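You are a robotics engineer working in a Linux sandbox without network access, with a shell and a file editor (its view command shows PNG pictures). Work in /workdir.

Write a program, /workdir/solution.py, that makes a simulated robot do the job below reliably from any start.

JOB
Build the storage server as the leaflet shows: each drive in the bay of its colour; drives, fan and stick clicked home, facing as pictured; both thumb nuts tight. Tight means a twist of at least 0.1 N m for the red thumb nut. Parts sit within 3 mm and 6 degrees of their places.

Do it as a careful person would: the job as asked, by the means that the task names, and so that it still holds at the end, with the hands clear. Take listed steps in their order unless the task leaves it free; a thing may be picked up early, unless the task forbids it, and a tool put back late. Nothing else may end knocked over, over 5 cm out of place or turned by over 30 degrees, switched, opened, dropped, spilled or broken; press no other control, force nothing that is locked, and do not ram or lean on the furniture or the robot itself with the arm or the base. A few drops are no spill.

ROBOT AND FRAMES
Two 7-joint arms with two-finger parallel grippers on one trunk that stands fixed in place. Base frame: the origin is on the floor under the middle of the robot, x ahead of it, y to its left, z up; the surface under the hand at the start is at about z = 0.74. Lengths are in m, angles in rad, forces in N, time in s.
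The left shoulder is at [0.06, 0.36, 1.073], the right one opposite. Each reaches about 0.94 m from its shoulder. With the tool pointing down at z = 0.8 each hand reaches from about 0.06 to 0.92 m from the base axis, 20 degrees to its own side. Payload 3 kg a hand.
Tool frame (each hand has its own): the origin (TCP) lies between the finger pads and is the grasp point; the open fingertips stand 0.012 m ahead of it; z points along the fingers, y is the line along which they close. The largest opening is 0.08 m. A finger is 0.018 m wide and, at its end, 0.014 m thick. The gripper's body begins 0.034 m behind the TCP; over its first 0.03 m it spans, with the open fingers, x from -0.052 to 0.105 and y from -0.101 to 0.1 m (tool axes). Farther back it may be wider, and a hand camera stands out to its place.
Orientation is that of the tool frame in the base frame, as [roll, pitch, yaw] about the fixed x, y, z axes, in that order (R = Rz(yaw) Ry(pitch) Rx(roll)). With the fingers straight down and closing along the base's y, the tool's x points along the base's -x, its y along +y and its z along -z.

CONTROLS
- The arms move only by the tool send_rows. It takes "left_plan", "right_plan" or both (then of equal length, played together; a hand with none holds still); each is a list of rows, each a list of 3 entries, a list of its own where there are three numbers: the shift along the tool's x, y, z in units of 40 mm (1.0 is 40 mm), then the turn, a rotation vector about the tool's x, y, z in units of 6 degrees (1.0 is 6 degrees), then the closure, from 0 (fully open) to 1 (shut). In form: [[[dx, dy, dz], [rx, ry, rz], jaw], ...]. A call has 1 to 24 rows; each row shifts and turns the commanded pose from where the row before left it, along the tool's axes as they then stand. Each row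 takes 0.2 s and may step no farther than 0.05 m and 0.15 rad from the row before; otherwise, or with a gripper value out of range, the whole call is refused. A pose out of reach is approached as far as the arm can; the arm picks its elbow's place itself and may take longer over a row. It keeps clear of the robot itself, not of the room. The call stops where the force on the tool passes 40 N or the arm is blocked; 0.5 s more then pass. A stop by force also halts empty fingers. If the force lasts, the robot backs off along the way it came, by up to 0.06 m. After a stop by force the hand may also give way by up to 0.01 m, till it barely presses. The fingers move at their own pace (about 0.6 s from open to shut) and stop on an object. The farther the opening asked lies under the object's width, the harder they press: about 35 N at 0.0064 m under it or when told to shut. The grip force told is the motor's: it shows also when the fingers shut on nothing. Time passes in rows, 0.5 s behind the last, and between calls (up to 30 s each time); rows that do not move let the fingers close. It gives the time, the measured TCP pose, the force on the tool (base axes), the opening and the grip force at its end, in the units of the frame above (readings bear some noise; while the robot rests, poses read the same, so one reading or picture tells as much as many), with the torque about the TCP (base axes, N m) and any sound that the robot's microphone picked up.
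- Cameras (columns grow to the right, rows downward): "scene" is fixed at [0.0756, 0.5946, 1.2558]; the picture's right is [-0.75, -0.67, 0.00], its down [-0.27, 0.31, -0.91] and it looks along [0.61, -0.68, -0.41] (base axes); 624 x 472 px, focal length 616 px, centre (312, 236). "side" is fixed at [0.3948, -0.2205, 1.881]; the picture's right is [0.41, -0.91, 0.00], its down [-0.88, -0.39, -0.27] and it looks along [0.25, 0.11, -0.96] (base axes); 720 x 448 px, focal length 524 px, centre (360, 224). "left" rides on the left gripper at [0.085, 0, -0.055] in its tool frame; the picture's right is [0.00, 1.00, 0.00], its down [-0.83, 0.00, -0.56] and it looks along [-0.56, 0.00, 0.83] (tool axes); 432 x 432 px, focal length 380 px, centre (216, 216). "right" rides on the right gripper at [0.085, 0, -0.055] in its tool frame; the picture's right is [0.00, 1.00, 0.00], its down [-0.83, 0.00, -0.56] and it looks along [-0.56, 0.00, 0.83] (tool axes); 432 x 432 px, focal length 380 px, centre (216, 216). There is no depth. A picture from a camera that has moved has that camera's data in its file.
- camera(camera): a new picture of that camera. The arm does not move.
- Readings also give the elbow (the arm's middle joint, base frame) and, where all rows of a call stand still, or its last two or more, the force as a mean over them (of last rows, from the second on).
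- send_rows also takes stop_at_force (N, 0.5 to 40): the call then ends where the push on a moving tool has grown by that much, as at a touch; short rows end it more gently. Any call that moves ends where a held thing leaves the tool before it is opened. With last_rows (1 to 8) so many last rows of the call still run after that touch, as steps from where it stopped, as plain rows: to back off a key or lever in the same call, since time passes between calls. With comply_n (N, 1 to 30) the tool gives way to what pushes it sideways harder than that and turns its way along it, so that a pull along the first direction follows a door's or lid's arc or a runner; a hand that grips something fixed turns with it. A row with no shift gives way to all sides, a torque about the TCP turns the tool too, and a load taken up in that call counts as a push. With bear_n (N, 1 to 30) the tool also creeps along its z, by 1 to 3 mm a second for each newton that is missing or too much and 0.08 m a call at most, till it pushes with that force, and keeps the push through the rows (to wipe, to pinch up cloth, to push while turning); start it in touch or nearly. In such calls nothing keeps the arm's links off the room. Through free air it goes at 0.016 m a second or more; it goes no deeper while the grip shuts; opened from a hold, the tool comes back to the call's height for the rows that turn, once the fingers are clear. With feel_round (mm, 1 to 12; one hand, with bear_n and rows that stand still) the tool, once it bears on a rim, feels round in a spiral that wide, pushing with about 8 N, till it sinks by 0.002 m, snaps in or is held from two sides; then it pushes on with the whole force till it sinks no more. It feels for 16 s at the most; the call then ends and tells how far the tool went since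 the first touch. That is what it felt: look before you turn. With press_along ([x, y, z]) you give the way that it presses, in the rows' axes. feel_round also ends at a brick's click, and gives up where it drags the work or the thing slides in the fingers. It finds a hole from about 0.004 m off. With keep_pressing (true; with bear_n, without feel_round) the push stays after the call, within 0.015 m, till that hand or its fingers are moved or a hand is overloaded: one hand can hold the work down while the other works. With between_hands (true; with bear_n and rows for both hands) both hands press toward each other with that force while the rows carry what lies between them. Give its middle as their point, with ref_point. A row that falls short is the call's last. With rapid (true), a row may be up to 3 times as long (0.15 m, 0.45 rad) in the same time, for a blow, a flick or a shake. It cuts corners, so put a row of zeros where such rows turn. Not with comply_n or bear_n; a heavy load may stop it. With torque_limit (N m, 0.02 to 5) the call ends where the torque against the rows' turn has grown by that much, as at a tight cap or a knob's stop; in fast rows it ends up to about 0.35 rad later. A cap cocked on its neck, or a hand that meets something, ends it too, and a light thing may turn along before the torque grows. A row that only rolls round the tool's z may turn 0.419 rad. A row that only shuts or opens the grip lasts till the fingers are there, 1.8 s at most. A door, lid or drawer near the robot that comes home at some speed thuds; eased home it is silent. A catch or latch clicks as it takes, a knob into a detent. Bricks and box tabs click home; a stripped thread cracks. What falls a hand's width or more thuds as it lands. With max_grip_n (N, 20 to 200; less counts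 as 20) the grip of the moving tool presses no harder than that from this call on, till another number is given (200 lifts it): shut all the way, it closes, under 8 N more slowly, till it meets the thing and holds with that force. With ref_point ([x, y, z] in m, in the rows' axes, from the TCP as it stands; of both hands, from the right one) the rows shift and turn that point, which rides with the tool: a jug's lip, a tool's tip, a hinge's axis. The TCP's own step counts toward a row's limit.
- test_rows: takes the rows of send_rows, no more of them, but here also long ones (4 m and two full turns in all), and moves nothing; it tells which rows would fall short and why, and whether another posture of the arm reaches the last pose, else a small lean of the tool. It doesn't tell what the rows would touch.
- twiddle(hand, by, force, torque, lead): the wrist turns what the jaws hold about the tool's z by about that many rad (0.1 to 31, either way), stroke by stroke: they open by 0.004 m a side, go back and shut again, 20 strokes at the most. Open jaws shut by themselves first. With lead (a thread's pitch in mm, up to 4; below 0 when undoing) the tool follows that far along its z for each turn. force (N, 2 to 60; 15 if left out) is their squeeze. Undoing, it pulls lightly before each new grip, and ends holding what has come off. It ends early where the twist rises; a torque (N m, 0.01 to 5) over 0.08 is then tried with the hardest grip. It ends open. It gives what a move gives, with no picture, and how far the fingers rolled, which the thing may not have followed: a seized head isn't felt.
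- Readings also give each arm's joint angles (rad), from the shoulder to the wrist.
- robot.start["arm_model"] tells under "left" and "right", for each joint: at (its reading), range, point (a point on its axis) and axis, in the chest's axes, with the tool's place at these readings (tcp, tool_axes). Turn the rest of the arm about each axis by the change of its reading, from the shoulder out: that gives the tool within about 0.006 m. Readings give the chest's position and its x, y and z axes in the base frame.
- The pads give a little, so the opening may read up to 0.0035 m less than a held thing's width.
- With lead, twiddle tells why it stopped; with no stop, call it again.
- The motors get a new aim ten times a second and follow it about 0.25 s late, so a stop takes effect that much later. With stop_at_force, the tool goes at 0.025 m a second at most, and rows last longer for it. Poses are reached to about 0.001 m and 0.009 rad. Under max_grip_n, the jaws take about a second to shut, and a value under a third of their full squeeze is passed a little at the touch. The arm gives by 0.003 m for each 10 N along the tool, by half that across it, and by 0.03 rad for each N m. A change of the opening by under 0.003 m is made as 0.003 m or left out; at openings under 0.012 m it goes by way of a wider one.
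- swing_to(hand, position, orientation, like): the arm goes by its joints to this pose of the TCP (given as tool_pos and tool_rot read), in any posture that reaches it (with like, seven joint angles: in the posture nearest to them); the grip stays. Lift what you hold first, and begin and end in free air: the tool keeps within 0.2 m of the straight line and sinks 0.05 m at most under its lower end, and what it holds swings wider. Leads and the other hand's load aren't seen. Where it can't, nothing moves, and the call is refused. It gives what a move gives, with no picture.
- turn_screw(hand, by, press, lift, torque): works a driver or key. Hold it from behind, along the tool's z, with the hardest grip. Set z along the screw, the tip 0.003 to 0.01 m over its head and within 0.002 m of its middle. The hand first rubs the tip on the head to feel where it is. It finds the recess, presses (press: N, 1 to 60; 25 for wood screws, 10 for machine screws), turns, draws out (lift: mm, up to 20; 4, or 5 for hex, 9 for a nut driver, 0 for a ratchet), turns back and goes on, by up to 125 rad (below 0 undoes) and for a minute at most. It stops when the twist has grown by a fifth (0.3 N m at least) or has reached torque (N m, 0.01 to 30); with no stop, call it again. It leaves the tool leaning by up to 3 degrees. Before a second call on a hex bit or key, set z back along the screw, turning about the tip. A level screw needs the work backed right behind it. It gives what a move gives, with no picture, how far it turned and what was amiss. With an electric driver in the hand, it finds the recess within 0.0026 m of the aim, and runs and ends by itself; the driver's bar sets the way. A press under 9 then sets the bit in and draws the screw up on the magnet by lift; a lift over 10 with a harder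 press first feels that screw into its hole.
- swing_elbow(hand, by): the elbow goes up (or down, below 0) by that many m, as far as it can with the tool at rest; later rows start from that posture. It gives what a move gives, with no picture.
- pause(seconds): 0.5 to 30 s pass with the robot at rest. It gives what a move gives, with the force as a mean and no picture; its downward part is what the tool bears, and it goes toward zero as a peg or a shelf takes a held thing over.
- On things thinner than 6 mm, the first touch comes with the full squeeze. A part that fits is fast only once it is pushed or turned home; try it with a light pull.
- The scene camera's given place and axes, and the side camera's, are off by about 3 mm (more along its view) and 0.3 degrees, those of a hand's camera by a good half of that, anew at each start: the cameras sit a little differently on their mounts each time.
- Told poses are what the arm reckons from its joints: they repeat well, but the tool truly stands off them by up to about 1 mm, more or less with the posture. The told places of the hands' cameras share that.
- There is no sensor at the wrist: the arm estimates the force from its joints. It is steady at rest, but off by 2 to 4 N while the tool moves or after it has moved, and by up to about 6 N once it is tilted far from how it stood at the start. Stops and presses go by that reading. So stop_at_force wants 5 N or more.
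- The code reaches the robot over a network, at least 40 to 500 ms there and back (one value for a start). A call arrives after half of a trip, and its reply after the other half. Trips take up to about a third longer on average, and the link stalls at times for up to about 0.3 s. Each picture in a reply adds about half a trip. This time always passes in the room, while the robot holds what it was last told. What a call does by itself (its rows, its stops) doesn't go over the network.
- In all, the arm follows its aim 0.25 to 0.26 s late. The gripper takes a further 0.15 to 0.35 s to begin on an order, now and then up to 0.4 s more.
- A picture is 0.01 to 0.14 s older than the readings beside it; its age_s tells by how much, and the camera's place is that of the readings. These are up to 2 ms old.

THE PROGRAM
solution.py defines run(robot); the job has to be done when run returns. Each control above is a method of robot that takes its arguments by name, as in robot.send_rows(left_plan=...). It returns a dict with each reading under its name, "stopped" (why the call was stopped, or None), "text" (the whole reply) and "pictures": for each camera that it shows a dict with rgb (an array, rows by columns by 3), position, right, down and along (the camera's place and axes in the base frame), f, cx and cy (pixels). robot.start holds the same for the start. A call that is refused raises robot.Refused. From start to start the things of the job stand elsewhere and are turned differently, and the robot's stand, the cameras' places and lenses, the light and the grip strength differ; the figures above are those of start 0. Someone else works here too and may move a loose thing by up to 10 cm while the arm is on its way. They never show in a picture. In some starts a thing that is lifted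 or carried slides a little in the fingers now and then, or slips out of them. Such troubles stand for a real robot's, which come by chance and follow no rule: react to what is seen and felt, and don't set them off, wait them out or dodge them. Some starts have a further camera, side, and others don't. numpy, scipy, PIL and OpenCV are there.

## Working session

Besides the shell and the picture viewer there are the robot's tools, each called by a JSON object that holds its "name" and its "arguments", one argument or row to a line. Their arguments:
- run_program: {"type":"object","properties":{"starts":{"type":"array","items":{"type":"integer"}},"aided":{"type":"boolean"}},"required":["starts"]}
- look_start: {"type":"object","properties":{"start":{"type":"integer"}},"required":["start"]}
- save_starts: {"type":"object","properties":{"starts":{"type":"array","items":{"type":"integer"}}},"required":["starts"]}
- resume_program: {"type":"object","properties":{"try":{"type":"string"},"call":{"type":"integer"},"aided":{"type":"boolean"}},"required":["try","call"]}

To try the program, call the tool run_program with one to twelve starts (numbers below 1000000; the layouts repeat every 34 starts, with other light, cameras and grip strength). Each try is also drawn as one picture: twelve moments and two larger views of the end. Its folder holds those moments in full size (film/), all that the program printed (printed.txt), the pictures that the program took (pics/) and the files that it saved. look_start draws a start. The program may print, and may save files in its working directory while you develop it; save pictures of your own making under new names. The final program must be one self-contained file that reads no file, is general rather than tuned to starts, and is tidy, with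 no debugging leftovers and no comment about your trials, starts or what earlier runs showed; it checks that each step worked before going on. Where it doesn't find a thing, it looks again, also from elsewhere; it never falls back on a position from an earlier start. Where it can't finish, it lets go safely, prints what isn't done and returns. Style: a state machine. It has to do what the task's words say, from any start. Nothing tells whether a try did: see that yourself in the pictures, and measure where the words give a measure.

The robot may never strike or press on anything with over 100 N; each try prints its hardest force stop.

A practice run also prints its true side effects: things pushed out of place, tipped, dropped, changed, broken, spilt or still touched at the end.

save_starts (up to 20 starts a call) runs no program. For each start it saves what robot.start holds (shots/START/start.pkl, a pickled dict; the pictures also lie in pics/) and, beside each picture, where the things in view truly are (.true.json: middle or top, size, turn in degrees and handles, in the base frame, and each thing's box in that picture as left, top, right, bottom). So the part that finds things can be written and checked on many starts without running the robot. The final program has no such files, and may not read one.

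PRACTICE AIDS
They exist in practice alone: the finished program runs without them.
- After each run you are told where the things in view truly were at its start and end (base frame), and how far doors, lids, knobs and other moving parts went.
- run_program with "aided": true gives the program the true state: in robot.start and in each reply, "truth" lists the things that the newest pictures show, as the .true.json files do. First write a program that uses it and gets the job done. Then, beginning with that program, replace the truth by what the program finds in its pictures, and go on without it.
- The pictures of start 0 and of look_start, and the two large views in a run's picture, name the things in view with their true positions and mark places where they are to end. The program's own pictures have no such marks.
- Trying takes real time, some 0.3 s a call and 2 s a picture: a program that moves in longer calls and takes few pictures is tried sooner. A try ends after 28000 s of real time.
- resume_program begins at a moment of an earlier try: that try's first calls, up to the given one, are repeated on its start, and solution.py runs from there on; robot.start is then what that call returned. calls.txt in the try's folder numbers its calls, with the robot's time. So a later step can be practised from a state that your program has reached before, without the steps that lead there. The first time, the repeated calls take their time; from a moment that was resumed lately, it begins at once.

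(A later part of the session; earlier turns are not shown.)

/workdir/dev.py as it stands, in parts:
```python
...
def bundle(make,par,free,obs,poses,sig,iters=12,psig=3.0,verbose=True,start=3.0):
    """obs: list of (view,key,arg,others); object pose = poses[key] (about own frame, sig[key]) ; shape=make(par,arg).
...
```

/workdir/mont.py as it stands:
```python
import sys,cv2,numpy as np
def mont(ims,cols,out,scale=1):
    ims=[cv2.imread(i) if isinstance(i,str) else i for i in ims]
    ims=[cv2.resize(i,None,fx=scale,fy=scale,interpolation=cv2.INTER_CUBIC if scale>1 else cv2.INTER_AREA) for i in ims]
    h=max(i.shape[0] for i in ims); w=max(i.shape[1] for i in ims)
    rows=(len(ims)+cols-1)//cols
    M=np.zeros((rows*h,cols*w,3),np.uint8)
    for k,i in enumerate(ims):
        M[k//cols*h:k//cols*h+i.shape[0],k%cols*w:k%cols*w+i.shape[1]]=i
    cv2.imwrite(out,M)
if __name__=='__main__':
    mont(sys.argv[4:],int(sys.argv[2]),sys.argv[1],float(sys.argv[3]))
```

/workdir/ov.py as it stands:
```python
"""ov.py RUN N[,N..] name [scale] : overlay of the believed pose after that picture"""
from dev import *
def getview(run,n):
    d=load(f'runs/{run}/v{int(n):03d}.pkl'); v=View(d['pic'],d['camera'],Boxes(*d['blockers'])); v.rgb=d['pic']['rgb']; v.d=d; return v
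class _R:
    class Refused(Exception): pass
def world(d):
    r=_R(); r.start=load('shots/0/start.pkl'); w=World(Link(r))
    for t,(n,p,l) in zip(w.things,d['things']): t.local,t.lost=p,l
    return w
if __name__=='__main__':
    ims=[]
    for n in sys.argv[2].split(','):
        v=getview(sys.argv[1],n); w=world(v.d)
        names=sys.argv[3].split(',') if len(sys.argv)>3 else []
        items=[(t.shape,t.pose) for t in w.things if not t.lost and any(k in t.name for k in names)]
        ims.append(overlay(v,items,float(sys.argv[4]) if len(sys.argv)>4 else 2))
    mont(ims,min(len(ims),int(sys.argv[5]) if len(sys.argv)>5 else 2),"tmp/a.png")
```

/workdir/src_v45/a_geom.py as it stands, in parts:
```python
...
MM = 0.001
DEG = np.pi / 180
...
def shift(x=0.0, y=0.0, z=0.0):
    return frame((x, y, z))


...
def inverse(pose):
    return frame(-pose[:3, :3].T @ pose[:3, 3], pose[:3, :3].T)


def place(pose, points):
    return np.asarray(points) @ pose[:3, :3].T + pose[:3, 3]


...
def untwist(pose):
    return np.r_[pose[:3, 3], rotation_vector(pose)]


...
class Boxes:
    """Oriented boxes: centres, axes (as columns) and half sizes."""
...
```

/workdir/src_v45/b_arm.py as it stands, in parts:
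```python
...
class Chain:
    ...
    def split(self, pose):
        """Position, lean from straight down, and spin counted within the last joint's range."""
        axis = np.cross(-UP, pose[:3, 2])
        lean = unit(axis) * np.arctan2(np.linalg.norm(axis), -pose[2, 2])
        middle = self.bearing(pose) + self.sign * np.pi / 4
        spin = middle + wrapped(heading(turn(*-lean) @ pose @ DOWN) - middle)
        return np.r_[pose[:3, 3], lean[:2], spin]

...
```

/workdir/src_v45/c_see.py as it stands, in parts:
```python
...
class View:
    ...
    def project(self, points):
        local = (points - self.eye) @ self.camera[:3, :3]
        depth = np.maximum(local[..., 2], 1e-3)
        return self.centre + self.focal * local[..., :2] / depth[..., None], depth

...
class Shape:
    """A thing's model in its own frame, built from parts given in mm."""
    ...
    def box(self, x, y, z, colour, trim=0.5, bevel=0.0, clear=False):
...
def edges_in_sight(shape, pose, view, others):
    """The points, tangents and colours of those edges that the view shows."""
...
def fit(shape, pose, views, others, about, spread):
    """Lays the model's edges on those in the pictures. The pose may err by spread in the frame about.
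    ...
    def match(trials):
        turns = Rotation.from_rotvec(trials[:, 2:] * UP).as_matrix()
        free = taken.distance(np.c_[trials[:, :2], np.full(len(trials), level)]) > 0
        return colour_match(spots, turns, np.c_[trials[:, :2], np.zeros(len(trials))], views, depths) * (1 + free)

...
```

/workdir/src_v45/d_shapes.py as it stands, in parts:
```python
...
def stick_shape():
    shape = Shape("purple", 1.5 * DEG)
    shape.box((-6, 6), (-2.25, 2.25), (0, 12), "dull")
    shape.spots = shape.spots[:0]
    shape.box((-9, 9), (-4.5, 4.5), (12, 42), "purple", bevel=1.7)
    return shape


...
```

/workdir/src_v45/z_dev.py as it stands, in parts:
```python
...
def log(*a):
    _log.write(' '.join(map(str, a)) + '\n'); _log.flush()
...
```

View /workdir/tmp/a.png

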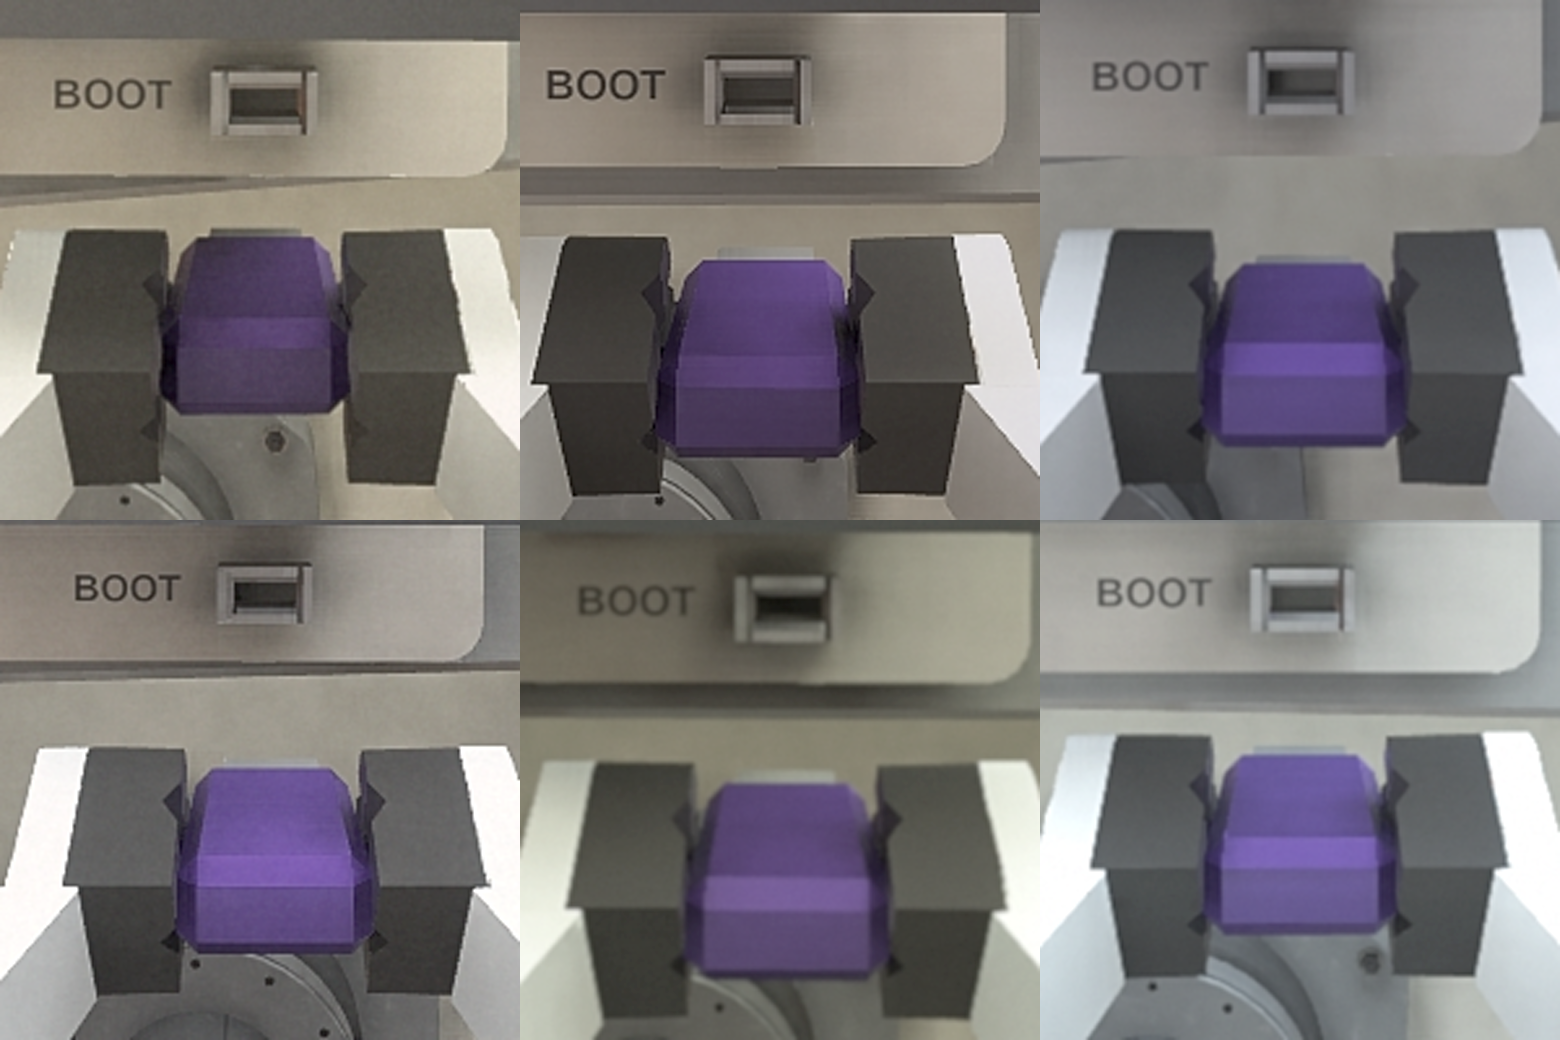

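```bash
cd /workdir; cat src/c_see.py | sed -n 1,260p
```

```text
# ---------------------------------------------------------------- seeing

HUES = {"red": (0, 11), "orange": (24, 11), "yellow": (48, 13), "green": (138, 35), "blue": (214, 22), "purple": (264, 22)}
COLOURS = (*HUES, "dull", "dark", "grey", "light", "beige", "any")
RANDOM = np.random.default_rng(0)


def soft(value):
    return 0.5 + 0.5 * np.tanh(value)


def sample(image, pixels):
    """The image's values at these pixel places, of any leading shape."""
    flat = np.float32(pixels).reshape(-1, 2)
    grid = np.resize(flat, (len(flat) // 1024 + 1, 1024, 2))
    values = cv2.remap(image, grid, None, cv2.INTER_LINEAR, borderMode=cv2.BORDER_REPLICATE)
    return values.reshape(-1, *image.shape[2:])[:len(flat)].reshape(*pixels.shape[:-1], *image.shape[2:])


def line_field(image, floor):
    """For each pixel a complex number that grows with an edge's contrast, up to 1, and turns twice as fast as the edge."""
    slope = cv2.Scharr(image, -1, 1, 0, scale=1 / 32) + 1j * cv2.Scharr(image, -1, 0, 1, scale=1 / 32)
    return -(slope ** 2).sum(2) / ((np.abs(slope) ** 2).sum(2) + floor ** 2)


def camera_pose(picture):
    axes = np.transpose([picture["right"], picture["down"], picture["along"]])
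    return frame(picture["position"], Rotation.from_matrix(axes).as_matrix())


class View:
    """A picture with its camera, its colour maps, its gradients and what blocks its sight."""

    def __init__(self, picture, camera, blockers):
        self.camera, self.focal = camera, picture["f"]
        self.centre = np.array([picture["cx"], picture["cy"]]) - 0.5
        self.blockers = blockers
        rgb = cv2.GaussianBlur(np.float32(picture["rgb"]), (0, 0), 0.7) + 4
        self.size = np.array(rgb.shape[1::-1])
        plain = rgb[(np.ptp(rgb, axis=2) < 0.3 * rgb.max(2)) & (rgb.max(2) >= np.percentile(rgb.max(2), 35))]
        if len(plain):
            rgb /= np.median(plain / plain.mean(1, keepdims=True), axis=0) * np.median(plain)
        self.colours = self.colour_maps(rgb)
        self.root = np.sqrt(rgb)
        self.slopes = [cv2.Scharr(self.root, -1, *order, scale=1 / 32) for order in ((1, 0), (0, 1))]

    @property
    def eye(self):
        return self.camera[:3, 3]

    @staticmethod
    def colour_maps(rgb):
        hue, saturation, value = cv2.split(cv2.cvtColor(rgb, cv2.COLOR_RGB2HSV))
        vivid = soft((saturation - 0.33) / 0.07) * soft((value - 0.22) / 0.06)
        maps = [vivid * soft((width - np.abs((hue - middle + 180) % 360 - 180)) / 4) for middle, width in HUES.values()]
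        dark, grey = soft((0.6 - value) / 0.12), soft((0.76 - value) / 0.06)
        red, green, blue = cv2.split(cv2.GaussianBlur(rgb, (0, 0), 1.0))
        warm, light = soft(((red + green) / (2 * blue) - 1.045) / 0.035), (1 - vivid) * (1 - dark)
        return np.dstack([*maps, 1 - vivid, (1 - vivid) * dark, (1 - vivid) * grey, light, light * warm, np.ones_like(dark)])

    def project(self, points):
        local = (points - self.eye) @ self.camera[:3, :3]
        depth = np.maximum(local[..., 2], 1e-3)
        return self.centre + self.focal * local[..., :2] / depth[..., None], depth

    def rays(self, pixels):
        return np.c_[(pixels - self.centre) / self.focal, np.ones(len(pixels))] @ self.camera[:3, :3].T

    def frames(self, pixels, margin=3):
        return ((pixels > margin) & (pixels < self.size - 1 - margin)).all(-1)

    def colour_at(self, pixels, colours):
        column, row = np.moveaxis(np.clip(np.rint(pixels), 0, self.size - 1).astype(int), -1, 0)
        return self.colours[row, column, colours]

    def open_depth(self, others):
        """How far the sight is free, for every fourth pixel."""
        columns, rows = np.meshgrid(*(np.arange(0, size + 4, 4) for size in self.size))
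        rays = self.rays(np.c_[columns.ravel(), rows.ravel()])
        return Boxes.joined([self.blockers, others.grown(3 * MM)]).hit(self.eye, rays).reshape(rows.shape)

    def reaches(self, pixels, depth, free):
        """Which places lie in the picture, within its free depth."""
        column, row = np.moveaxis(np.rint(np.clip(pixels, 0, self.size) / 4).astype(int), -1, 0)
        return self.frames(pixels) & (free[row, column] > depth - 2 * MM)

    def shows(self, points, normals, blockers):
        """Which surface points lie in the picture, face the camera and are not hidden."""
        shown = self.frames(self.project(points)[0]) & ((unit(self.eye - points) * normals).sum(1) > 0.06)
        shown[shown] = Boxes.joined([self.blockers, blockers]).hit(self.eye, points[shown] - self.eye) > 1
        return shown


class Shape:
    """A thing's model in its own frame, built from parts given in mm."""

    def __init__(self, colour="any", lean=0.15 * DEG):
        self.colour, self.lean = colour, lean
        self.solid, self.opaque = Boxes(), Boxes()
        self.edges, self.spots = np.zeros((0, 11)), np.zeros((0, 7))

    def middle(self, pose):
        """A level frame in the middle of the thing."""
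        corners = self.solid.corners().reshape(-1, 3)
        return frame(place(pose, (corners.min(0) + corners.max(0)) / 2))

    def doubt(self, distance, askew=False):
        """The spread for a thing at rest whose place is known to about this distance."""
        size, lean = np.linalg.norm(self.solid.corners()[..., :2], axis=2).max(), 7 * DEG if askew else self.lean
        return [distance, distance, min(0.02 * size, 1.2 * MM) + lean * size, lean, lean, min(distance / size, 0.2)]

    def upper_spots(self, pose):
        """A choice of the coloured spots that do not face down in this pose, in the base frame."""
        spots = np.c_[place(pose, self.spots[:, :3]), self.spots[:, 3:6] @ pose[:3, :3].T, self.spots[:, 6]]
        spots = spots[(spots[:, 5] > -0.1) & (self.opaque.distance(self.spots[:, :3]) > 0)]
        kinds = [spots[spots[:, 6] == kind] for kind in np.unique(spots[:, 6])]
        return np.concatenate([kind[np.argsort(np.arange(len(kind)) * 0.618 % 1 - 0.6 * kind[:, 5])[:30]]
                               for kind in kinds if len(kinds) == 1 or COLOURS[int(kind[0, 6])] != "any"])

    def add_edges(self, points, tangents, normal, colour, girth=0.0):
        """Edge points whose colour lies to the left of the tangent, seen from outside."""
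        ways = [np.broadcast_to(way, points.shape) for way in (tangents, normal)]
        rest = np.tile([COLOURS.index(colour), girth * MM], (len(points), 1))
        self.edges = np.r_[self.edges, np.hstack([points * MM, *ways, rest])]

    def add_spots(self, points, normal, colour):
        self.spots = np.r_[self.spots, np.c_[points * MM, np.tile([*normal, COLOURS.index(colour)], (len(points), 1))]]

    def line(self, start, end, normal, colour, girth=0.0, trim=0.5):
        way = np.subtract(end, start, dtype=float)
        length = np.linalg.norm(way)
        if length > 2 * trim + 2:
            count = int(1.3 * np.sqrt(length)) + 1
            along = trim + (np.arange(count) + 0.5) / count * (length - 2 * trim)
            self.add_edges(start + along[:, None] * way / length, way / length, normal, colour, girth)

    def quad(self, corners, normal, colour, trim=0.5):
        corners = np.array(corners, float)
        if np.cross(corners[1] - corners[0], corners[3] - corners[0]) @ normal < 0:
            corners = corners[::-1]
        for start, end in zip(corners, np.roll(corners, -1, 0)):
            self.line(start, end, normal, colour, trim=trim)
        a, b = corners[1] - corners[0], corners[3] - corners[0]
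        counts = [int(np.sqrt(np.linalg.norm(side)) / 1.8) + 1 for side in (a, b)]
        self.add_spots(np.array([corners[0] + (i + 0.5) / counts[0] * a + (j + 0.5) / counts[1] * b
                                 for i, j in np.ndindex(*counts)]), normal, colour)

    def face(self, spans, axis, sign, colour, trim=0.5):
        """The face of the box with these spans that looks along an axis."""
        u, v = (axis + 1) % 3, (axis + 2) % 3
        corners = np.full((4, 3), float(spans[axis][int(sign > 0)]))
        corners[:, u], corners[:, v] = np.take(spans[u], [0, 1, 1, 0]), np.take(spans[v], [0, 0, 1, 1])
        self.quad(corners, sign * np.eye(3)[axis], colour, trim)

    def block(self, spans, inset=0.0):
        """Room that the thing takes; less the inset, it also hides what lies behind."""
        self.solid = Boxes.joined([self.solid, Boxes.spanning(spans)])
        if inset is not None:
            self.opaque = Boxes.joined([self.opaque, Boxes.spanning(spans).grown(-(0.1 + np.array(inset)) * MM)])

    def box(self, x, y, z, colour, trim=0.5, bevel=0.0, clear=False):
        self.block((x, y, z), None if clear else bevel * 0.7)
        outer = np.array([x, y, z], float)
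        inner = outer + [bevel, -bevel]
        for axis, sign in itertools.product(range(3), (-1, 1)):
            self.face(np.where(np.arange(3)[:, None] == axis, outer, inner), axis, sign, colour, trim)
        for axis, signs in itertools.product(range(3) if bevel else (), itertools.product((-1, 1), repeat=2)):
            a, b = (sign * np.eye(3)[(axis + k) % 3] for k, sign in zip((1, 2), signs))
            middle, half = inner.mean(1), np.ptp(inner, axis=1) / 2
            ends = [middle + (a + b + sign * np.eye(3)[axis]) * half for sign in (-1, 1)]
            self.quad([ends[0] + bevel * a, ends[1] + bevel * a, ends[1] + bevel * b, ends[0] + bevel * b], unit(a + b), colour)

    def pocket(self, x, y, half, z, wall, colour, mouth):
        """A walled slot round the place x, y."""
        self.box((x - half[0], x + half[0]), (y - half[1], y + half[1]), z, colour)
        self.face([(x - half[0] + wall, x + half[0] - wall), (y - half[1] + wall, y + half[1] - wall), z], 2, 1, mouth)

    def disc(self, centre, radius, colour, axis=2, sign=1, rim=False):
        normal, u = sign * np.eye(3)[axis], np.eye(3)[(axis + 1) % 3]
        angles = np.linspace(0, 2 * np.pi, 4 * int(1.6 * np.sqrt(radius)) + 4, endpoint=False)[:, None]
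        outward = np.cos(angles) * u + np.sin(angles) * np.cross(normal, u)
        self.add_edges(centre + radius * outward, np.cross(normal, outward), normal, colour)
        self.add_spots(centre + 0.55 * radius * outward[::2], normal, colour)
        if rim:
            self.add_edges(centre + radius * outward, np.cross(outward, normal), outward, colour)

    def cylinder(self, x, y, z, radius, colour):
        self.block(((x - radius, x + radius), (y - radius, y + radius), z), (0.32 * radius, 0.32 * radius, 0))
        for sign in (-1, 1):
            self.disc((x, y, z[sign > 0]), radius, colour, sign=sign, rim=sign < 0)
            self.line((x, y, z[sign > 0]), (x, y, z[sign < 0]), (0, 0, 0), colour, girth=radius)


def edges_in_sight(shape, pose, view, others):
    """The points, tangents and colours of those edges that the view shows."""
    edges = shape.edges
    points, tangents, normals = place(pose, edges[:, :3]), edges[:, 3:6] @ pose[:3, :3].T, edges[:, 6:9] @ pose[:3, :3].T
    to_eye = unit(view.eye - points)
    normals = np.where(edges[:, 10:] > 0, to_eye, normals)
    points = points + edges[:, 10:] * unit(np.cross(tangents, to_eye))
    shown = view.shows(points, normals, Boxes.joined([others, shape.opaque.at(pose)]))
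    shown &= np.linalg.norm(np.cross(tangents, to_eye), axis=1) > 0.15
    return points[shown], tangents[shown], edges[shown, 9].astype(int)


def edge_evidence(shape, pose, view, others, about, spread):
    """For each edge point in sight: how it moves across itself with the pose, and the picture's edges near it."""
    points, tangents, colours = edges_in_sight(shape, pose, view, others)
    pixels, depth = view.project(points)
    along = unit(view.project(points + MM * tangents)[0] - pixels)
    outward = np.c_[-along[:, 1], along[:, 0]]
    gradient = np.c_[view.focal * outward, -(outward * (pixels - view.centre)).sum(1)] / depth[:, None]
    gradient = gradient @ view.camera[:3, :3].T @ about[:3, :3]
    moves = np.c_[gradient, np.cross(place(inverse(about), points), gradient)] * spread
    reach = int(np.clip(2.5 * np.linalg.norm(moves, axis=1).max(initial=0), 5, 60))
    offsets = np.arange(-reach, reach + 0.1, 0.5)
    line = pixels[:, None] + offsets[:, None] * outward[:, None]
    du, dv = (sum(sample(slope, line + side * along[:, None]) for side in (-1.5, 0, 1.5)) / 3 for slope in view.slopes)
    across = np.linalg.norm(du * outward[:, None, :1] + dv * outward[:, None, 1:], axis=2)
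    aslant = np.linalg.norm(du * along[:, None, :1] + dv * along[:, None, 1:], axis=2)
    before, here, after = across[:, :-2], across[:, 1:-1], across[:, 2:]
    clear = np.maximum(here - 1.5 * aslant[:, 1:-1], 0) ** 2
    inside = view.colour_at(line[:, 1:-1] - 1.8 * outward[:, None], colours[:, None])
    weights = clear / (clear + 0.02 ** 2) * (0.2 + 0.8 * inside) * (here > before) * (here >= after) * view.frames(line[:, 1:-1], 1)
    places = offsets[1:-1] + 0.25 * np.clip((after - before) / (2 * here - before - after + 1e-9), -1, 1)
    best = np.argsort(-weights * np.exp(-(offsets[1:-1] / reach) ** 2), axis=1)[:, :6]
    return moves, np.take_along_axis(places, best, 1), np.take_along_axis(weights, best, 1)


def anneal(score, width, rounds, count):
    """The best of ever narrower random trials of six unit-spread numbers."""
    elite = np.zeros((1, 6))
    for _ in range(rounds):
        trials = np.r_[elite, elite[RANDOM.integers(len(elite), size=count)] + width * RANDOM.normal(size=(count, 6))]
        elite = trials[np.argsort(-score(trials, width))[:count // 16]]
        width *= 0.62
    return elite[0]


def fit(shape, pose, views, others, about, spread):
    """Lays the model's edges on those in the pictures. The pose may err by spread in the frame about.

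    Returns the pose and the share of the edges that were found."""
    spread, total = np.array(spread), np.zeros(6)
    result, share = pose, 0.0
    for width, rounds in ((1.0, 7), (0.25, 4), (0.05, 0)):
        evidence = [edge_evidence(shape, result, view, others, about, spread) for view in views]
        moves, places, weights = (np.float32(np.concatenate(part)) for part in zip(*evidence))
        if len(moves) < 8:
            return pose, 0.0
        lever = np.linalg.norm(moves, axis=1)
        firmness = 0.004 * len(moves)

        def score(trials, width):
            misses = (np.float32(trials) @ moves.T)[:, None] - places.T
            blur = np.maximum(0.4 * width * lever, 0.9)
            return (weights.T / (1 + (misses / blur) ** 2)).max(1).sum(1) - firmness * ((total + trials) ** 2).sum(1)
```

```bash
cd /workdir; cat dev.py | head -60; cat > tmp/sk2.py <<'EOF'
from ov import *
import sys
ims=[]
S=7
for a in sys.argv[1:]:
    run,n=a.split(':'); v=getview(run,n)
    pose=[p for nm,p,l in v.d['things'] if 'stick' in nm][0]
    c=v.project(place(pose,[0,0,0.028])[None])[0][0]; x0,y0=int(c[0]-52),int(c[1]-50)
    im=cv2.resize(np.uint8(255*(v.rgb[y0:y0+110,x0:x0+104]/255.)**0.7),None,fx=S,fy=S,interpolation=cv2.INTER_CUBIC)
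    pts,_,_=edges_in_sight(stick_shape(),pose,v,Boxes())
    for p in v.project(pts)[0]: cv2.circle(im,(int((p[0]-x0+0.5)*S),int((p[1]-y0+0.5)*S)),2,(255,255,0),-1)
    ims.append(im)
mont(ims,2,'tmp/a.png')
EOF
PYTHONPATH=$PYTHONPATH:. python tmp/sk2.py 053_start1125:387 053_start1133:338 053_start1128:346 053_start1126:364
```

```text
"""offline helpers"""
import glob,pickle,sys,time,json
_src=''.join(open(f).read() for f in sorted(glob.glob('/workdir/src/[a-y]_*.py')))
exec(compile(_src,'all','exec'))
np.set_printoptions(precision=2,suppress=True,linewidth=180)
def load(f): return pickle.load(open(f,'rb'))
def toolof(p):
    return frame(p['position'],np.transpose([p['right'],p['down'],p['along']]))@inverse(CAMERA)
def mkview(p,offset=(0,0,0),gap=0.08):
    T=toolof(p)
    v=View(p,T@shift(*offset)@CAMERA,finger_boxes(gap).grown(0.002).at(T)); v.rgb=p['rgb']; v.tool=T
    return v
def overlay(v,items,scale=2,gamma=0.7,others=None):
    im=cv2.resize(np.ascontiguousarray(v.rgb[:,:,::-1]),None,fx=scale,fy=scale,interpolation=cv2.INTER_CUBIC)
    im=(255*(im/255.)**gamma).astype(np.uint8)
    allb=Boxes.joined([s.opaque.at(p) for s,p in items]+([others] if others is not None else []))
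    for shape,pose in items:
        e=shape.edges
        P=place(pose,e[:,:3]);T=e[:,3:6]@pose[:3,:3].T;N=e[:,6:9]@pose[:3,:3].T
        te=unit(v.eye-P);N=np.where(e[:,10:]>0,te,N);P=P+e[:,10:]*unit(np.cross(T,te))
        sh=v.shows(P,N,allb)
        a=v.project(P[sh])[0];b=unit(v.project(P[sh]+MM*T[sh])[0]-a)
        for p,t in zip(a,b):
            q=(p+0.5)*scale-0.5
            cv2.line(im,tuple(np.rint((q-2*t)*16).astype(int)),tuple(np.rint((q+2*t)*16).astype(int)),(255,0,255),1,cv2.LINE_AA,4)
    return im
from mont import mont
def crop(rgb,x0,y0,x1,y1,s=5,gamma=0.6):
    im=cv2.resize(np.ascontiguousarray(rgb[y0:y1,x0:x1,::-1]),None,fx=s,fy=s,interpolation=cv2.INTER_CUBIC); return (255*(im/255.)**gamma).astype(np.uint8)
import re
_m=re.search(r'def edge_evidence.*?\n    return .*?\n',_src,re.S).group(0)
exec(re.sub(r'\n    return .*\n','\n    return locals()\n',_m).replace('def edge_evidence','def evidence_locals'))
_m=re.search(r'def edges_in_sight.*?\n    return .*?\n',_src,re.S).group(0)
exec(re.sub(r'\n    return .*\n','\n    return shown\n',_m).replace('def edges_in_sight','def shown_mask'))
def silh(shape,pose,view):
    e=shape.edges; P=place(pose,e[:,:3]); T=e[:,3:6]@pose[:3,:3].T
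    return P+e[:,10:]*unit(np.cross(T,unit(view.eye-P)))
def bundle(make,par,free,obs,poses,sig,iters=12,psig=3.0,verbose=True,start=3.0):
    """obs: list of (view,key,arg,others); object pose = poses[key] (about own frame, sig[key]) ; shape=make(par,arg).
    key may be a tuple of keys -> product of poses"""
    par=dict(par); par0=dict(par); keys=list(poses); d={k:np.zeros(6) for k in keys}; n=len(free)+6*len(keys)
    def P(ks,dd):
        T=np.eye(4)
        for k in ks: T=T@poses[k]@twist(dd[k]*sig[k])
        return T
    for it in range(iters):
        s2=max(1.0,start*0.7**it)**2*1.2
        H=np.zeros((n,n)); b=np.zeros(n); tot=0;cnt=0;rms=[]
        cache={}
        for v,ks,arg,others in obs:
            if arg not in cache: cache[arg]=[make(par,arg)]+[make({**par,f:par[f]+0.01},arg) for f in free]
            sh=cache[arg]; T=P(ks,d)
            L=evidence_locals(sh[0],T,v,others,T,np.zeros(6))
            shown=shown_mask(sh[0],T,v,others); out=L['outward']
            if not shown.any(): continue
            pl=np.take_along_axis(L['places'],L['best'],1); w=np.take_along_axis(L['weights'],L['best'],1)
            pull=w*np.exp(-pl**2/s2); pull*=pull/(pull.sum(1,keepdims=True)+1e-9)
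            W=pull.sum(1); r=(pull*pl).sum(1)/(W+1e-9)
            J=np.zeros((len(W),n)); base=L['pixels']
            for i,s in enumerate(sh[1:]):
```

View /workdir/tmp/a.png

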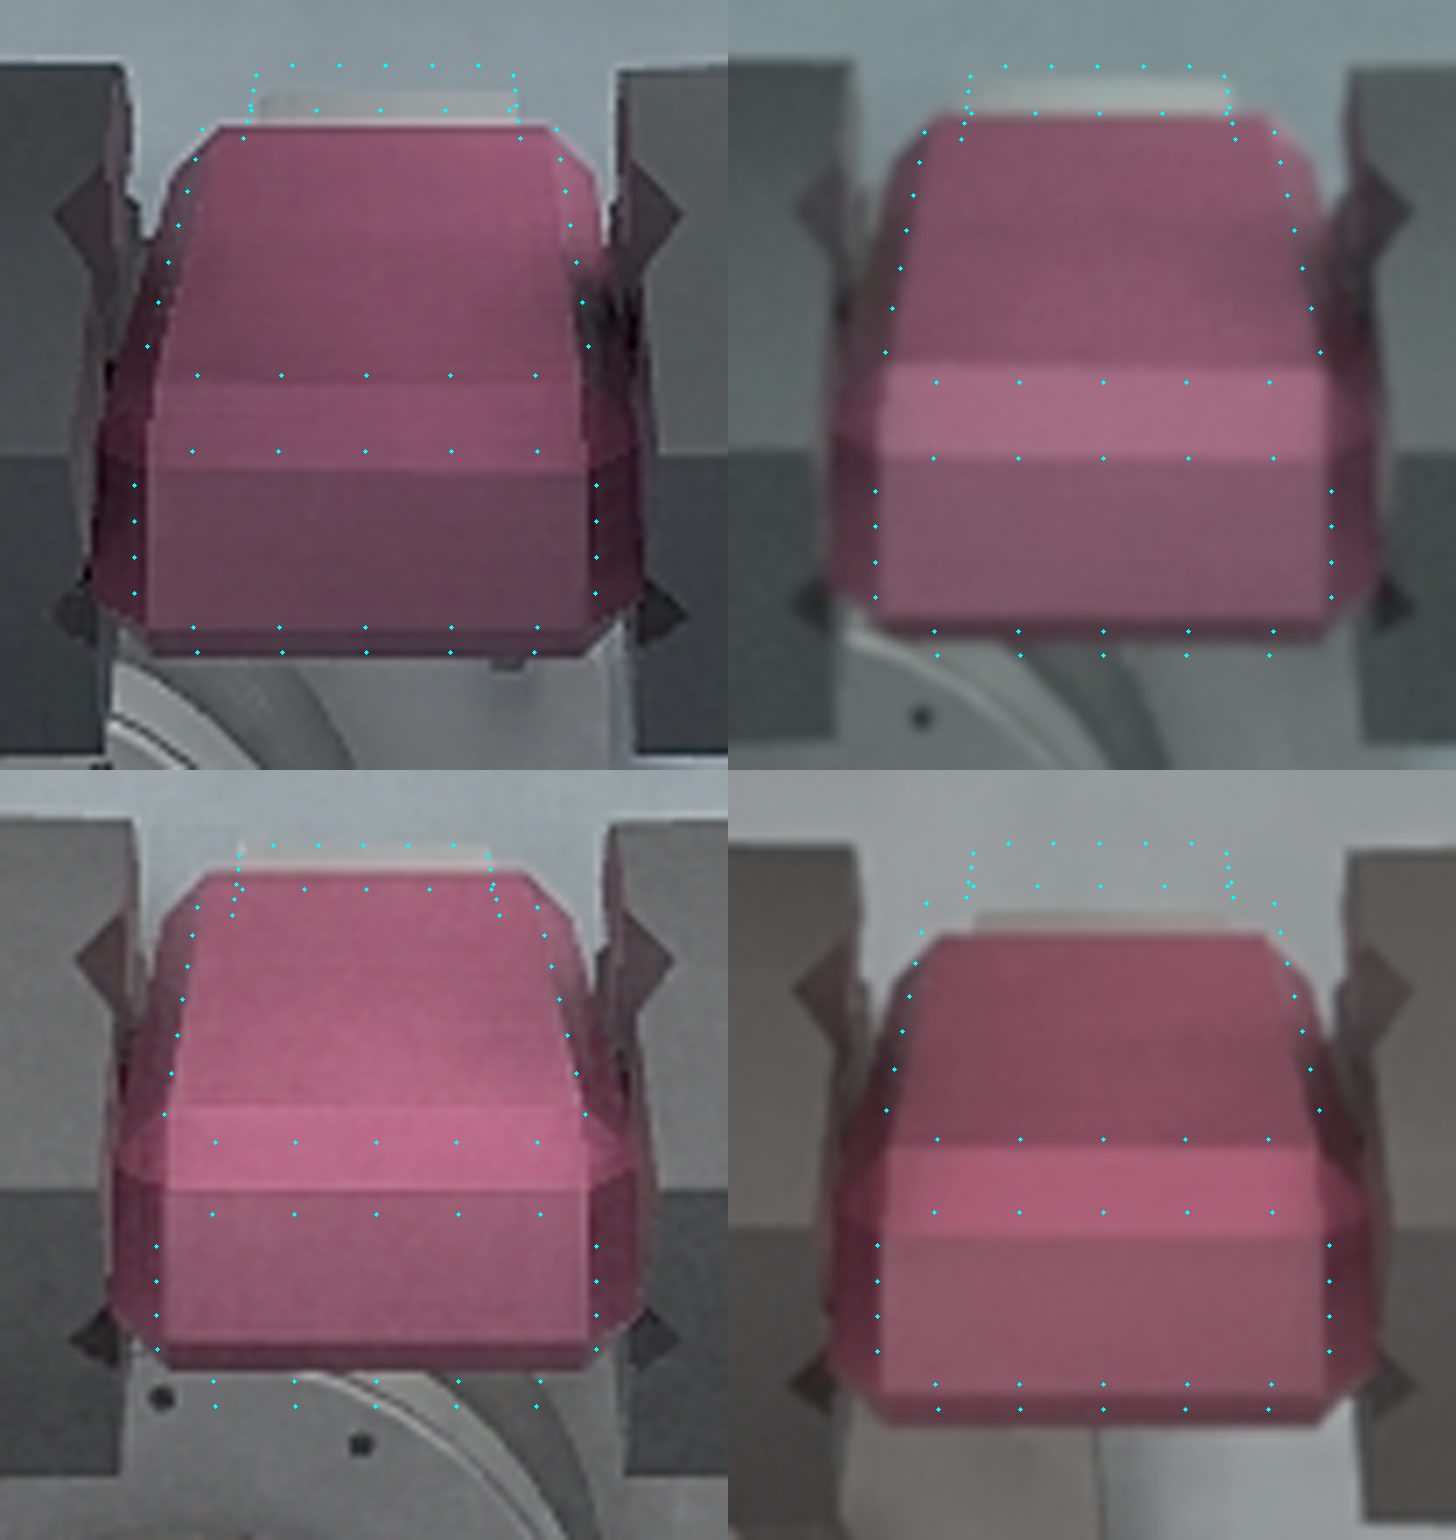

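```bash
cd /workdir; sed -n 60,90p dev.py; sed -n 260,290p src/c_see.py; cat > tmp/skcal.py <<'EOF'
from ov import *
import re,os
obs=[];poses={};sig={}
for d in sorted(glob.glob('runs/05[0-3]_start*')):
    run=os.path.basename(d)
    if not os.path.exists(d+'/log.txt'): continue
    L=open(d+'/log.txt').read().split('\n')
    i=[k for k,l in enumerate(L) if 'gauge boot' in l]
    if not i or run in('053_start1137',): continue
    n=int(re.match(r'\s+#(\d+) picture',L[i[0]-1]).group(1))
    v=getview(run,n); pose=[p for nm,p,l in v.d['things'] if 'stick' in nm][0]
    if pose[2,2]<0.98: continue
    about=pose@shift(z=0.035)
    p,sh=fit(stick_shape(),pose,[v],Boxes(),about,[0.3*MM,1.2*MM,0.3*MM,2*DEG,0.3*DEG,0.4*DEG])
    poses[run]=p@shift(z=0.035); sig[run]=np.array([0.3*MM,1.2*MM,0.3*MM,2*DEG,0.3*DEG,0.4*DEG]); obs.append((v,(run,),0,Boxes()))
print(len(obs))
def make(p,arg):
    s=Shape("purple")
    s.box((-p['pw'],p['pw']),(-p['pt'],p['pt']),(-35,-23),"dull")
    s.box((-p['w'],p['w']),(-p['t'],p['t']),(p['lo']-35,7),"purple",bevel=p['b'])
    return s
r=bundle(make,dict(pw=6,pt=2.25,w=9,t=4.5,b=1.95,lo=12),['pw','pt','w','t','b','lo'],obs,poses,sig,psig=0.5)
EOF
PYTHONPATH=$PYTHONPATH:. python tmp/skcal.py
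```

```text
            for i,s in enumerate(sh[1:]):
                if len(s.edges)==len(sh[0].edges): J[:,i]=((v.project(silh(s,T,v)[shown])[0]-base)*out).sum(1)/0.01
            for k in ks:
                for j in range(6):
                    dd=dict(d); dd[k]=d[k]+0.01*np.eye(6)[j]
                    J[:,len(free)+6*keys.index(k)+j]=((v.project(silh(sh[0],P(ks,dd),v)[shown])[0]-base)*out).sum(1)/0.01
            H+=(J.T*W)@J; b+=J.T@(W*r); tot+=W.sum(); cnt+=len(W); rms.append((W*r*r).sum())
        pr=np.r_[np.full(len(free),1/psig**2),np.ones(6*len(keys))]
        x=np.r_[[par[f]-par0[f] for f in free],np.concatenate([d[k] for k in keys])]
        H+=np.diag(pr); st=np.linalg.solve(H,b-pr*x)
        for i,f in enumerate(free): par[f]+=st[i]
        for i,k in enumerate(keys): d[k]=d[k]+st[len(free)+6*i:][:6]
    sd=np.sqrt(np.diag(np.linalg.inv(H)))
    if verbose:
        print('share %.3f rms %.2f'%(tot/cnt,np.sqrt(sum(rms)/tot)))
        print('  '.join(f'{f}={par[f]:.2f}±{sd[i]:.2f}' for i,f in enumerate(free)))
    return par,{k:poses[k]@twist(d[k]*sig[k]) for k in keys},{k:d[k]*sig[k] for k in keys}
def calib(ps):
    vs=[]
    for p in ps:
        q=dict(p); q['position']=CAMERA[:3,3]
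        for j,n in enumerate(('right','down','along')): q[n]=CAMERA[:3,j]
        vs.append(View(q,CAMERA,Boxes()))
    T,sh=fit(finger_shape(ps[0].get('gap',0.08)),np.eye(4),vs,Boxes(),CAMERA,[1.5*MM,1.5*MM,3*MM,0.01*DEG,0.01*DEG,0.01*DEG])
    return -T[:3,3],sh

        step = anneal(score, width, rounds, 400)
        for _ in range(8):
            misses = places - (moves @ step)[:, None]
            pull = weights * np.exp(-misses ** 2 / 1.6)
            pull *= pull / (pull.sum(1, keepdims=True) + 1e-9)
            step += np.linalg.solve((moves.T * pull.sum(1)) @ moves + firmness * np.eye(6),
                                    moves.T @ (pull * misses).sum(1) - firmness * (total + step))
        share = float((weights * np.exp(-misses ** 2 / 3)).max(1).mean())
        total += step
        result = about @ twist(total * spread) @ inverse(about) @ pose
    return result, share


def colour_match(spots, turns, places, views, depths, expected=False):
    """How well the pictures bear out a thing's colours, for many poses given by their turns and places.

    Faces seen at a glancing angle may glare and count little. Unless the thing is expected there, its first colour has to be in sight."""
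    points = spots[:, :3] @ turns.transpose(0, 2, 1) + places[:, None]
    normals = spots[:, 3:6] @ turns.transpose(0, 2, 1)
    colours = spots[:, 6].astype(int)
    agree, seen = np.zeros((2, *points.shape[:2]))
    for view, free in zip(views, depths):
        pixels, depth = view.project(points)
        weight = np.clip(4 * (unit(view.eye - points) * normals).sum(2) - 0.7, 0, 1) * view.reaches(pixels, depth, free)
        agree += weight * view.colour_at(pixels, colours)
        seen += weight
    kinds = colours[:, None] == np.unique(colours)
    in_sight = np.minimum(seen, 1) @ kinds / kinds.sum(0)
    borne, trust = (agree @ kinds) / (seen @ kinds + 1e-6), in_sight / (in_sight + 0.15) + 1e-6
    return np.exp(np.average(np.log(0.05 + borne), 1, trust)) * (trust.max(1) if expected else trust[:, 0])
23
share 0.609 rms 0.25
pw=6.16±0.06  pt=1.86±0.10  w=9.24±0.02  t=4.62±0.02  b=2.07±0.02  lo=11.76±0.17
```

```bash
cd /workdir; cat > tmp/skg.py <<'EOF'
from ov import *
import re,os
def make(p):
    s=Shape("purple",1.5*DEG)
    s.box((-p['pw'],p['pw']),(-p['pt'],p['pt']),(0,12),"dull")
    s.box((-p['w'],p['w']),(-p['t'],p['t']),(p['lo'],42),"purple",bevel=p['b'])
    return s
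new=make(dict(pw=6.15,pt=1.9,w=9.24,t=4.62,b=2.07,lo=11.8))
for d in sorted(glob.glob('runs/05[0-3]_start*')):
    run=os.path.basename(d)
    if not os.path.exists(d+'/log.txt'): continue
    L=open(d+'/log.txt').read().split('\n')
    i=[k for k,l in enumerate(L) if 'gauge boot' in l]
    if not i: continue
    n=int(re.match(r'\s+#(\d+) picture',L[i[0]-1]).group(1))
    v=getview(run,n); pose=[p for nm,p,l in v.d['things'] if 'stick' in nm][0]
    if pose[2,2]<0.98: continue
    out=[]
    for x,z,sw in ((1.2*MM,0.1*MM,1.4*DEG),(6*MM,6*MM,8*DEG),(6*MM,6*MM,8*DEG)):
        p,sh=fit(new,pose,[v],Boxes(),v.d['tool'],[x,0.3*MM,z,0.3*DEG,sw,0.4*DEG])
        s=untwist(inverse(pose)@p); out.append(f"{sh:.2f} y{s[1]*1000:5.1f} z{s[2]*1000:5.1f} r{s[3]/DEG:5.1f}")
    stops=[]
    for l in L[i[0]:]:
        if l.startswith(('CHECK','PRESS','TROUBLE')): break
        if 'stop_at_force\': 9' in l or 'feel_round' in l: stops.append(re.search(r'p\[(.*?)\]',l).group(1).split()[2])
    print(run,' | '.join(out),'old',re.search(r'd\[.*\]',L[i[0]]).group(0),stops)
EOF
PYTHONPATH=$PYTHONPATH:. python tmp/skg.py
```

```text
051_start1102 0.51 y -0.7 z -0.1 r -0.1 | 0.52 y -0.2 z -0.6 r -0.6 | 0.52 y -0.2 z -0.6 r -0.6 old d[-0.2 -0.2 -0.1][ 0.4  0.3 -0.1] ['72.6', '72.3', '68.6', '72.4', '68.5', '67.', '66.8', '71.4', '69.', '71.3', '69.', '70.2', '71.2', '71.4', '71.', '67.']
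051_start1109 0.62 y -0.4 z -0.1 r -0.1 | 0.64 y  0.4 z -1.0 r -0.9 | 0.64 y  0.4 z -1.0 r -0.9 old d[ 0.1 -0.2 -0.1][0.2 0.2 0.1] ['67.9', '68.5', '67.5', '67.7', '68.2', '67.7', '67.2', '67.1', '71.5', '67.9', '67.5', '71.3', '70.9', '71.5', '71.6', '71.5']
051_start1114 0.46 y  0.5 z -0.1 r  1.2 | 0.48 y  0.8 z -0.4 r  0.8 | 0.48 y  0.8 z -0.4 r  0.8 old d[ 0.1  0.8 -0.1][ 1.9 -0.1 -0.1] ['71.7', '71.6', '69.6', '69.6', '70.4', '70.4', '70.5', '70.7', '70.6', '74.1', '71.1', '74.', '74.4', '70.5', '74.4', '71.6']
052_start1106 0.72 y -1.7 z -1.0 r -0.1 | 0.72 y -1.6 z -0.7 r -0.1 | 0.72 y -1.6 z -0.7 r -0.1 old d[ 0.  -2.  -1.1][-0.8  0.  -0. ] ['67.8']
052_start1111 0.68 y  0.2 z  0.2 r -0.5 | 0.69 y -0.0 z -0.4 r -0.4 | 0.69 y -0.0 z -0.4 r -0.4 old d[ 0.  -0.3 -0.2][-0.6 -0.   0.1] ['69.8']
052_start1113 0.59 y -1.4 z -0.6 r -0.6 | 0.59 y -1.3 z -0.3 r -0.7 | 0.59 y -1.3 z -0.3 r -0.7 old d[-0.1 -1.8 -0.7][-1.3  0.1  0.1] ['72.', '72.3', '69.2']
052_start1114 0.59 y -1.7 z -0.8 r -0.6 | 0.59 y -1.6 z -0.3 r -0.7 | 0.59 y -1.6 z -0.3 r -0.7 old d[-0.2 -2.  -0.9][-1.3  0.3 -0.1] ['69.9']
052_start1116 0.70 y -0.7 z -0.4 r -0.3 | 0.70 y -0.8 z -0.6 r -0.3 | 0.70 y -0.8 z -0.6 r -0.3 old d[ 0.  -1.1 -0.9][-0.3 -0.   0.1] ['68.2']
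052_start1119 0.53 y -0.4 z -0.1 r -0.5 | 0.52 y -0.4 z -0.1 r -0.5 | 0.52 y -0.4 z -0.1 r -0.5 old d[ 0.1 -0.5 -0.4][-0.2 -0.1 -0. ] ['69.9']
052_start1120 0.62 y -1.0 z -0.5 r -0.7 | 0.62 y -1.2 z -1.0 r -0.6 | 0.62 y -1.2 z -1.0 r -0.6 old d[-0.1 -1.3 -0.5][-1.5  0.1  0. ] ['67.6']
052_start1121 0.61 y -0.6 z -0.5 r  0.1 | 0.61 y -0.6 z -0.5 r  0.1 | 0.61 y -0.6 z -0.5 r  0.1 old d[-0.1 -1.  -0.5][-0.6  0.1  0. ] ['69.1']
052_start1122 0.62 y -1.2 z -0.7 r -0.2 | 0.62 y -1.2 z -0.9 r -0.2 | 0.62 y -1.2 z -0.9 r -0.2 old d[-0.1 -1.5 -0.8][-1.   0.2 -0. ] ['70.8']
052_start1123 0.53 y -1.7 z -0.8 r -0.5 | 0.53 y -1.5 z -0.1 r -0.7 | 0.53 y -1.5 z -0.1 r -0.7 old d[-0.1 -1.6 -1.1][ 0.2  0.1 -0.2] ['71.4', '70.7']
052_start1124 0.74 y -1.0 z -0.6 r  0.1 | 0.74 y -1.0 z -0.6 r  0.1 | 0.74 y -1.0 z -0.6 r  0.1 old d[-0.  -1.5 -0.9][-0.7  0.   0.1] ['68.7']
053_start1125 0.61 y -1.1 z -0.8 r -0.5 | 0.64 y -1.6 z -2.3 r -0.1 | 0.64 y -1.6 z -2.3 r -0.1 old d[-0.  -2.  -3.7][-0.1 -0.   0. ] ['71.8']
053_start1126 0.67 y -3.2 z -0.6 r -3.2 | 0.67 y -3.0 z -0.1 r -3.3 | 0.67 y -3.0 z -0.1 r -3.3 old d[ 0.  -3.4 -0.7][-3.7 -0.   0. ] ['68.5']
053_start1127 0.56 y  0.5 z  0.6 r -1.0 | 0.56 y  0.3 z -0.2 r -0.8 | 0.56 y  0.3 z -0.2 r -0.8 old d[-0.2  0.2  0.5][-1.5  0.2 -0.2] ['69.5', '69.7', '73.4', '73.1', '70.5']
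053_start1128 0.66 y  0.5 z  0.5 r -1.0 | 0.69 y  0.1 z -1.3 r -0.6 | 0.69 y  0.1 z -1.3 r -0.6 old d[ 0.  -0.1 -2.9][ 0.  0. -0.] ['68.4']
053_start1129 0.66 y -0.9 z -0.4 r -0.7 | 0.65 y -1.1 z -1.0 r -0.6 | 0.65 y -1.1 z -1.0 r -0.6 old d[ 0.1 -1.2 -0.5][-1.4 -0.1  0. ] ['67.1']
053_start1130 0.76 y -1.8 z -0.9 r -0.7 | 0.76 y -1.8 z -1.1 r -0.6 | 0.76 y -1.8 z -1.1 r -0.6 old d[ 0.  -2.1 -1.1][-1.3  0.   0. ] ['72.1', '68.1']
053_start1133 0.71 y -0.3 z  0.1 r -0.8 | 0.71 y -0.4 z -0.1 r -0.7 | 0.71 y -0.4 z -0.1 r -0.7 old d[ 0.3 -0.6 -0.1][-1.4 -0.3 -0.1] ['68.4']
053_start1134 0.65 y -0.8 z -0.3 r -0.4 | 0.65 y -0.8 z -0.1 r -0.4 | 0.65 y -0.8 z -0.1 r -0.4 old d[-0.1 -1.1 -0.4][-1.1  0.2 -0. ] ['72.', '73.', '68.3']
053_start1135 0.67 y  0.3 z  0.2 r -0.4 | 0.68 y  0.0 z -0.8 r -0.2 | 0.68 y  0.0 z -0.8 r -0.2 old d[0.  0.1 0.4][-1.2  0.2  0.1] ['69.9']
053_start1137 0.43 y -0.1 z  0.6 r -1.6 | 0.53 y -2.3 z -7.1 r -0.7 | 0.53 y -2.3 z -7.1 r -0.7 old d[-0.6 -0.3  0.7][-2.1 -0.1  0.2] ['75.5', '74.6', '78.9', '77.9', '78.9']
```

```bash
cd /workdir; python - <<'EOF'
import glob,re
for f in sorted(glob.glob('runs/0[345]*/log.txt')):
    st=''
    for l in open(f):
        if l[0].isupper(): st=l.strip()
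        m=re.search(r'passed its limit at (\d+)',l)
        if m and int(m.group(1))>=55: print(f[5:18],st[:28],'|',l.strip()[:110].split('stopped')[0],m.group(1))
EOF
cat tmp/reg.py
```

```text
053_start1125 INSERT boot stick | #389 t1409 l 11 {'stop_at_force': 9} p[ 544.  -164.5   71.8] F[-1.4  0.3  1.2] gap17.7/18  127
"""reg.py GLOB : first survey offline against the log"""
from ov import *
import dev,re
bf=dev.best_fit; marks=[]
def wrap(*a):
    r=bf(*a); marks.append(round(r[1],2)); return r
dev.best_fit=wrap
for d in sorted(sum((glob.glob('runs/'+g) for g in sys.argv[1:]),[])):
    run=d[5:]; L=open(d+'/log.txt').read().split('\n'); L=L[:L.index('CHOOSE ')]
    ns=[int(l.split()[0][1:]) for l in L if 'picture' in l]
    vs=[getview(run,n) for n in ns[:4]]
    r=_R=type('R',(),dict(Refused=Exception))(); r.start=load('shots/0/start.pkl'); w=World(Link(r))
    old=[re.match(r' *locate (.*?) (True|False) (\[.*?\]|) \((.*?) h(.*?) l',l) for l in [x.replace('np.float64','') for x in L] if 'locate' in l]
    out=[]
    for t,o in zip(w.things,old):
        marks.clear(); ok=w.locate(t,vs)
        ref=[np.array(eval(x[4])) for x in old if x[1]==t.name and x[2]=='True']
        e=min(np.linalg.norm(t.pose[:3,3]*1000-[0,0,740]-p) for p in ref) if ok else -1
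        dh=abs(wrapped(heading(t.pose)-float(o[5])*DEG))/DEG if t.name in('chassis','rack') or 'drive' in t.name or (t.name=='fan' and t.pose[2,2]>0.9) else 0
        om=max(eval(o[3] or str(marks))); s=f"{t.name.split()[-1][:4]}{max(marks)-om:+.2f}"
        if (not ok and o[2]=='True') or e>6 or dh>10: s=f"\n   !!{t.name} {ok} {marks} old {o[2]} {o[3]} e{e:.0f} dh{dh:.0f}\n"
        elif abs(max(marks)-om)<0.04: s=''
        out.append(s)
    print(run,' '.join(x for x in out if x),flush=True)
```

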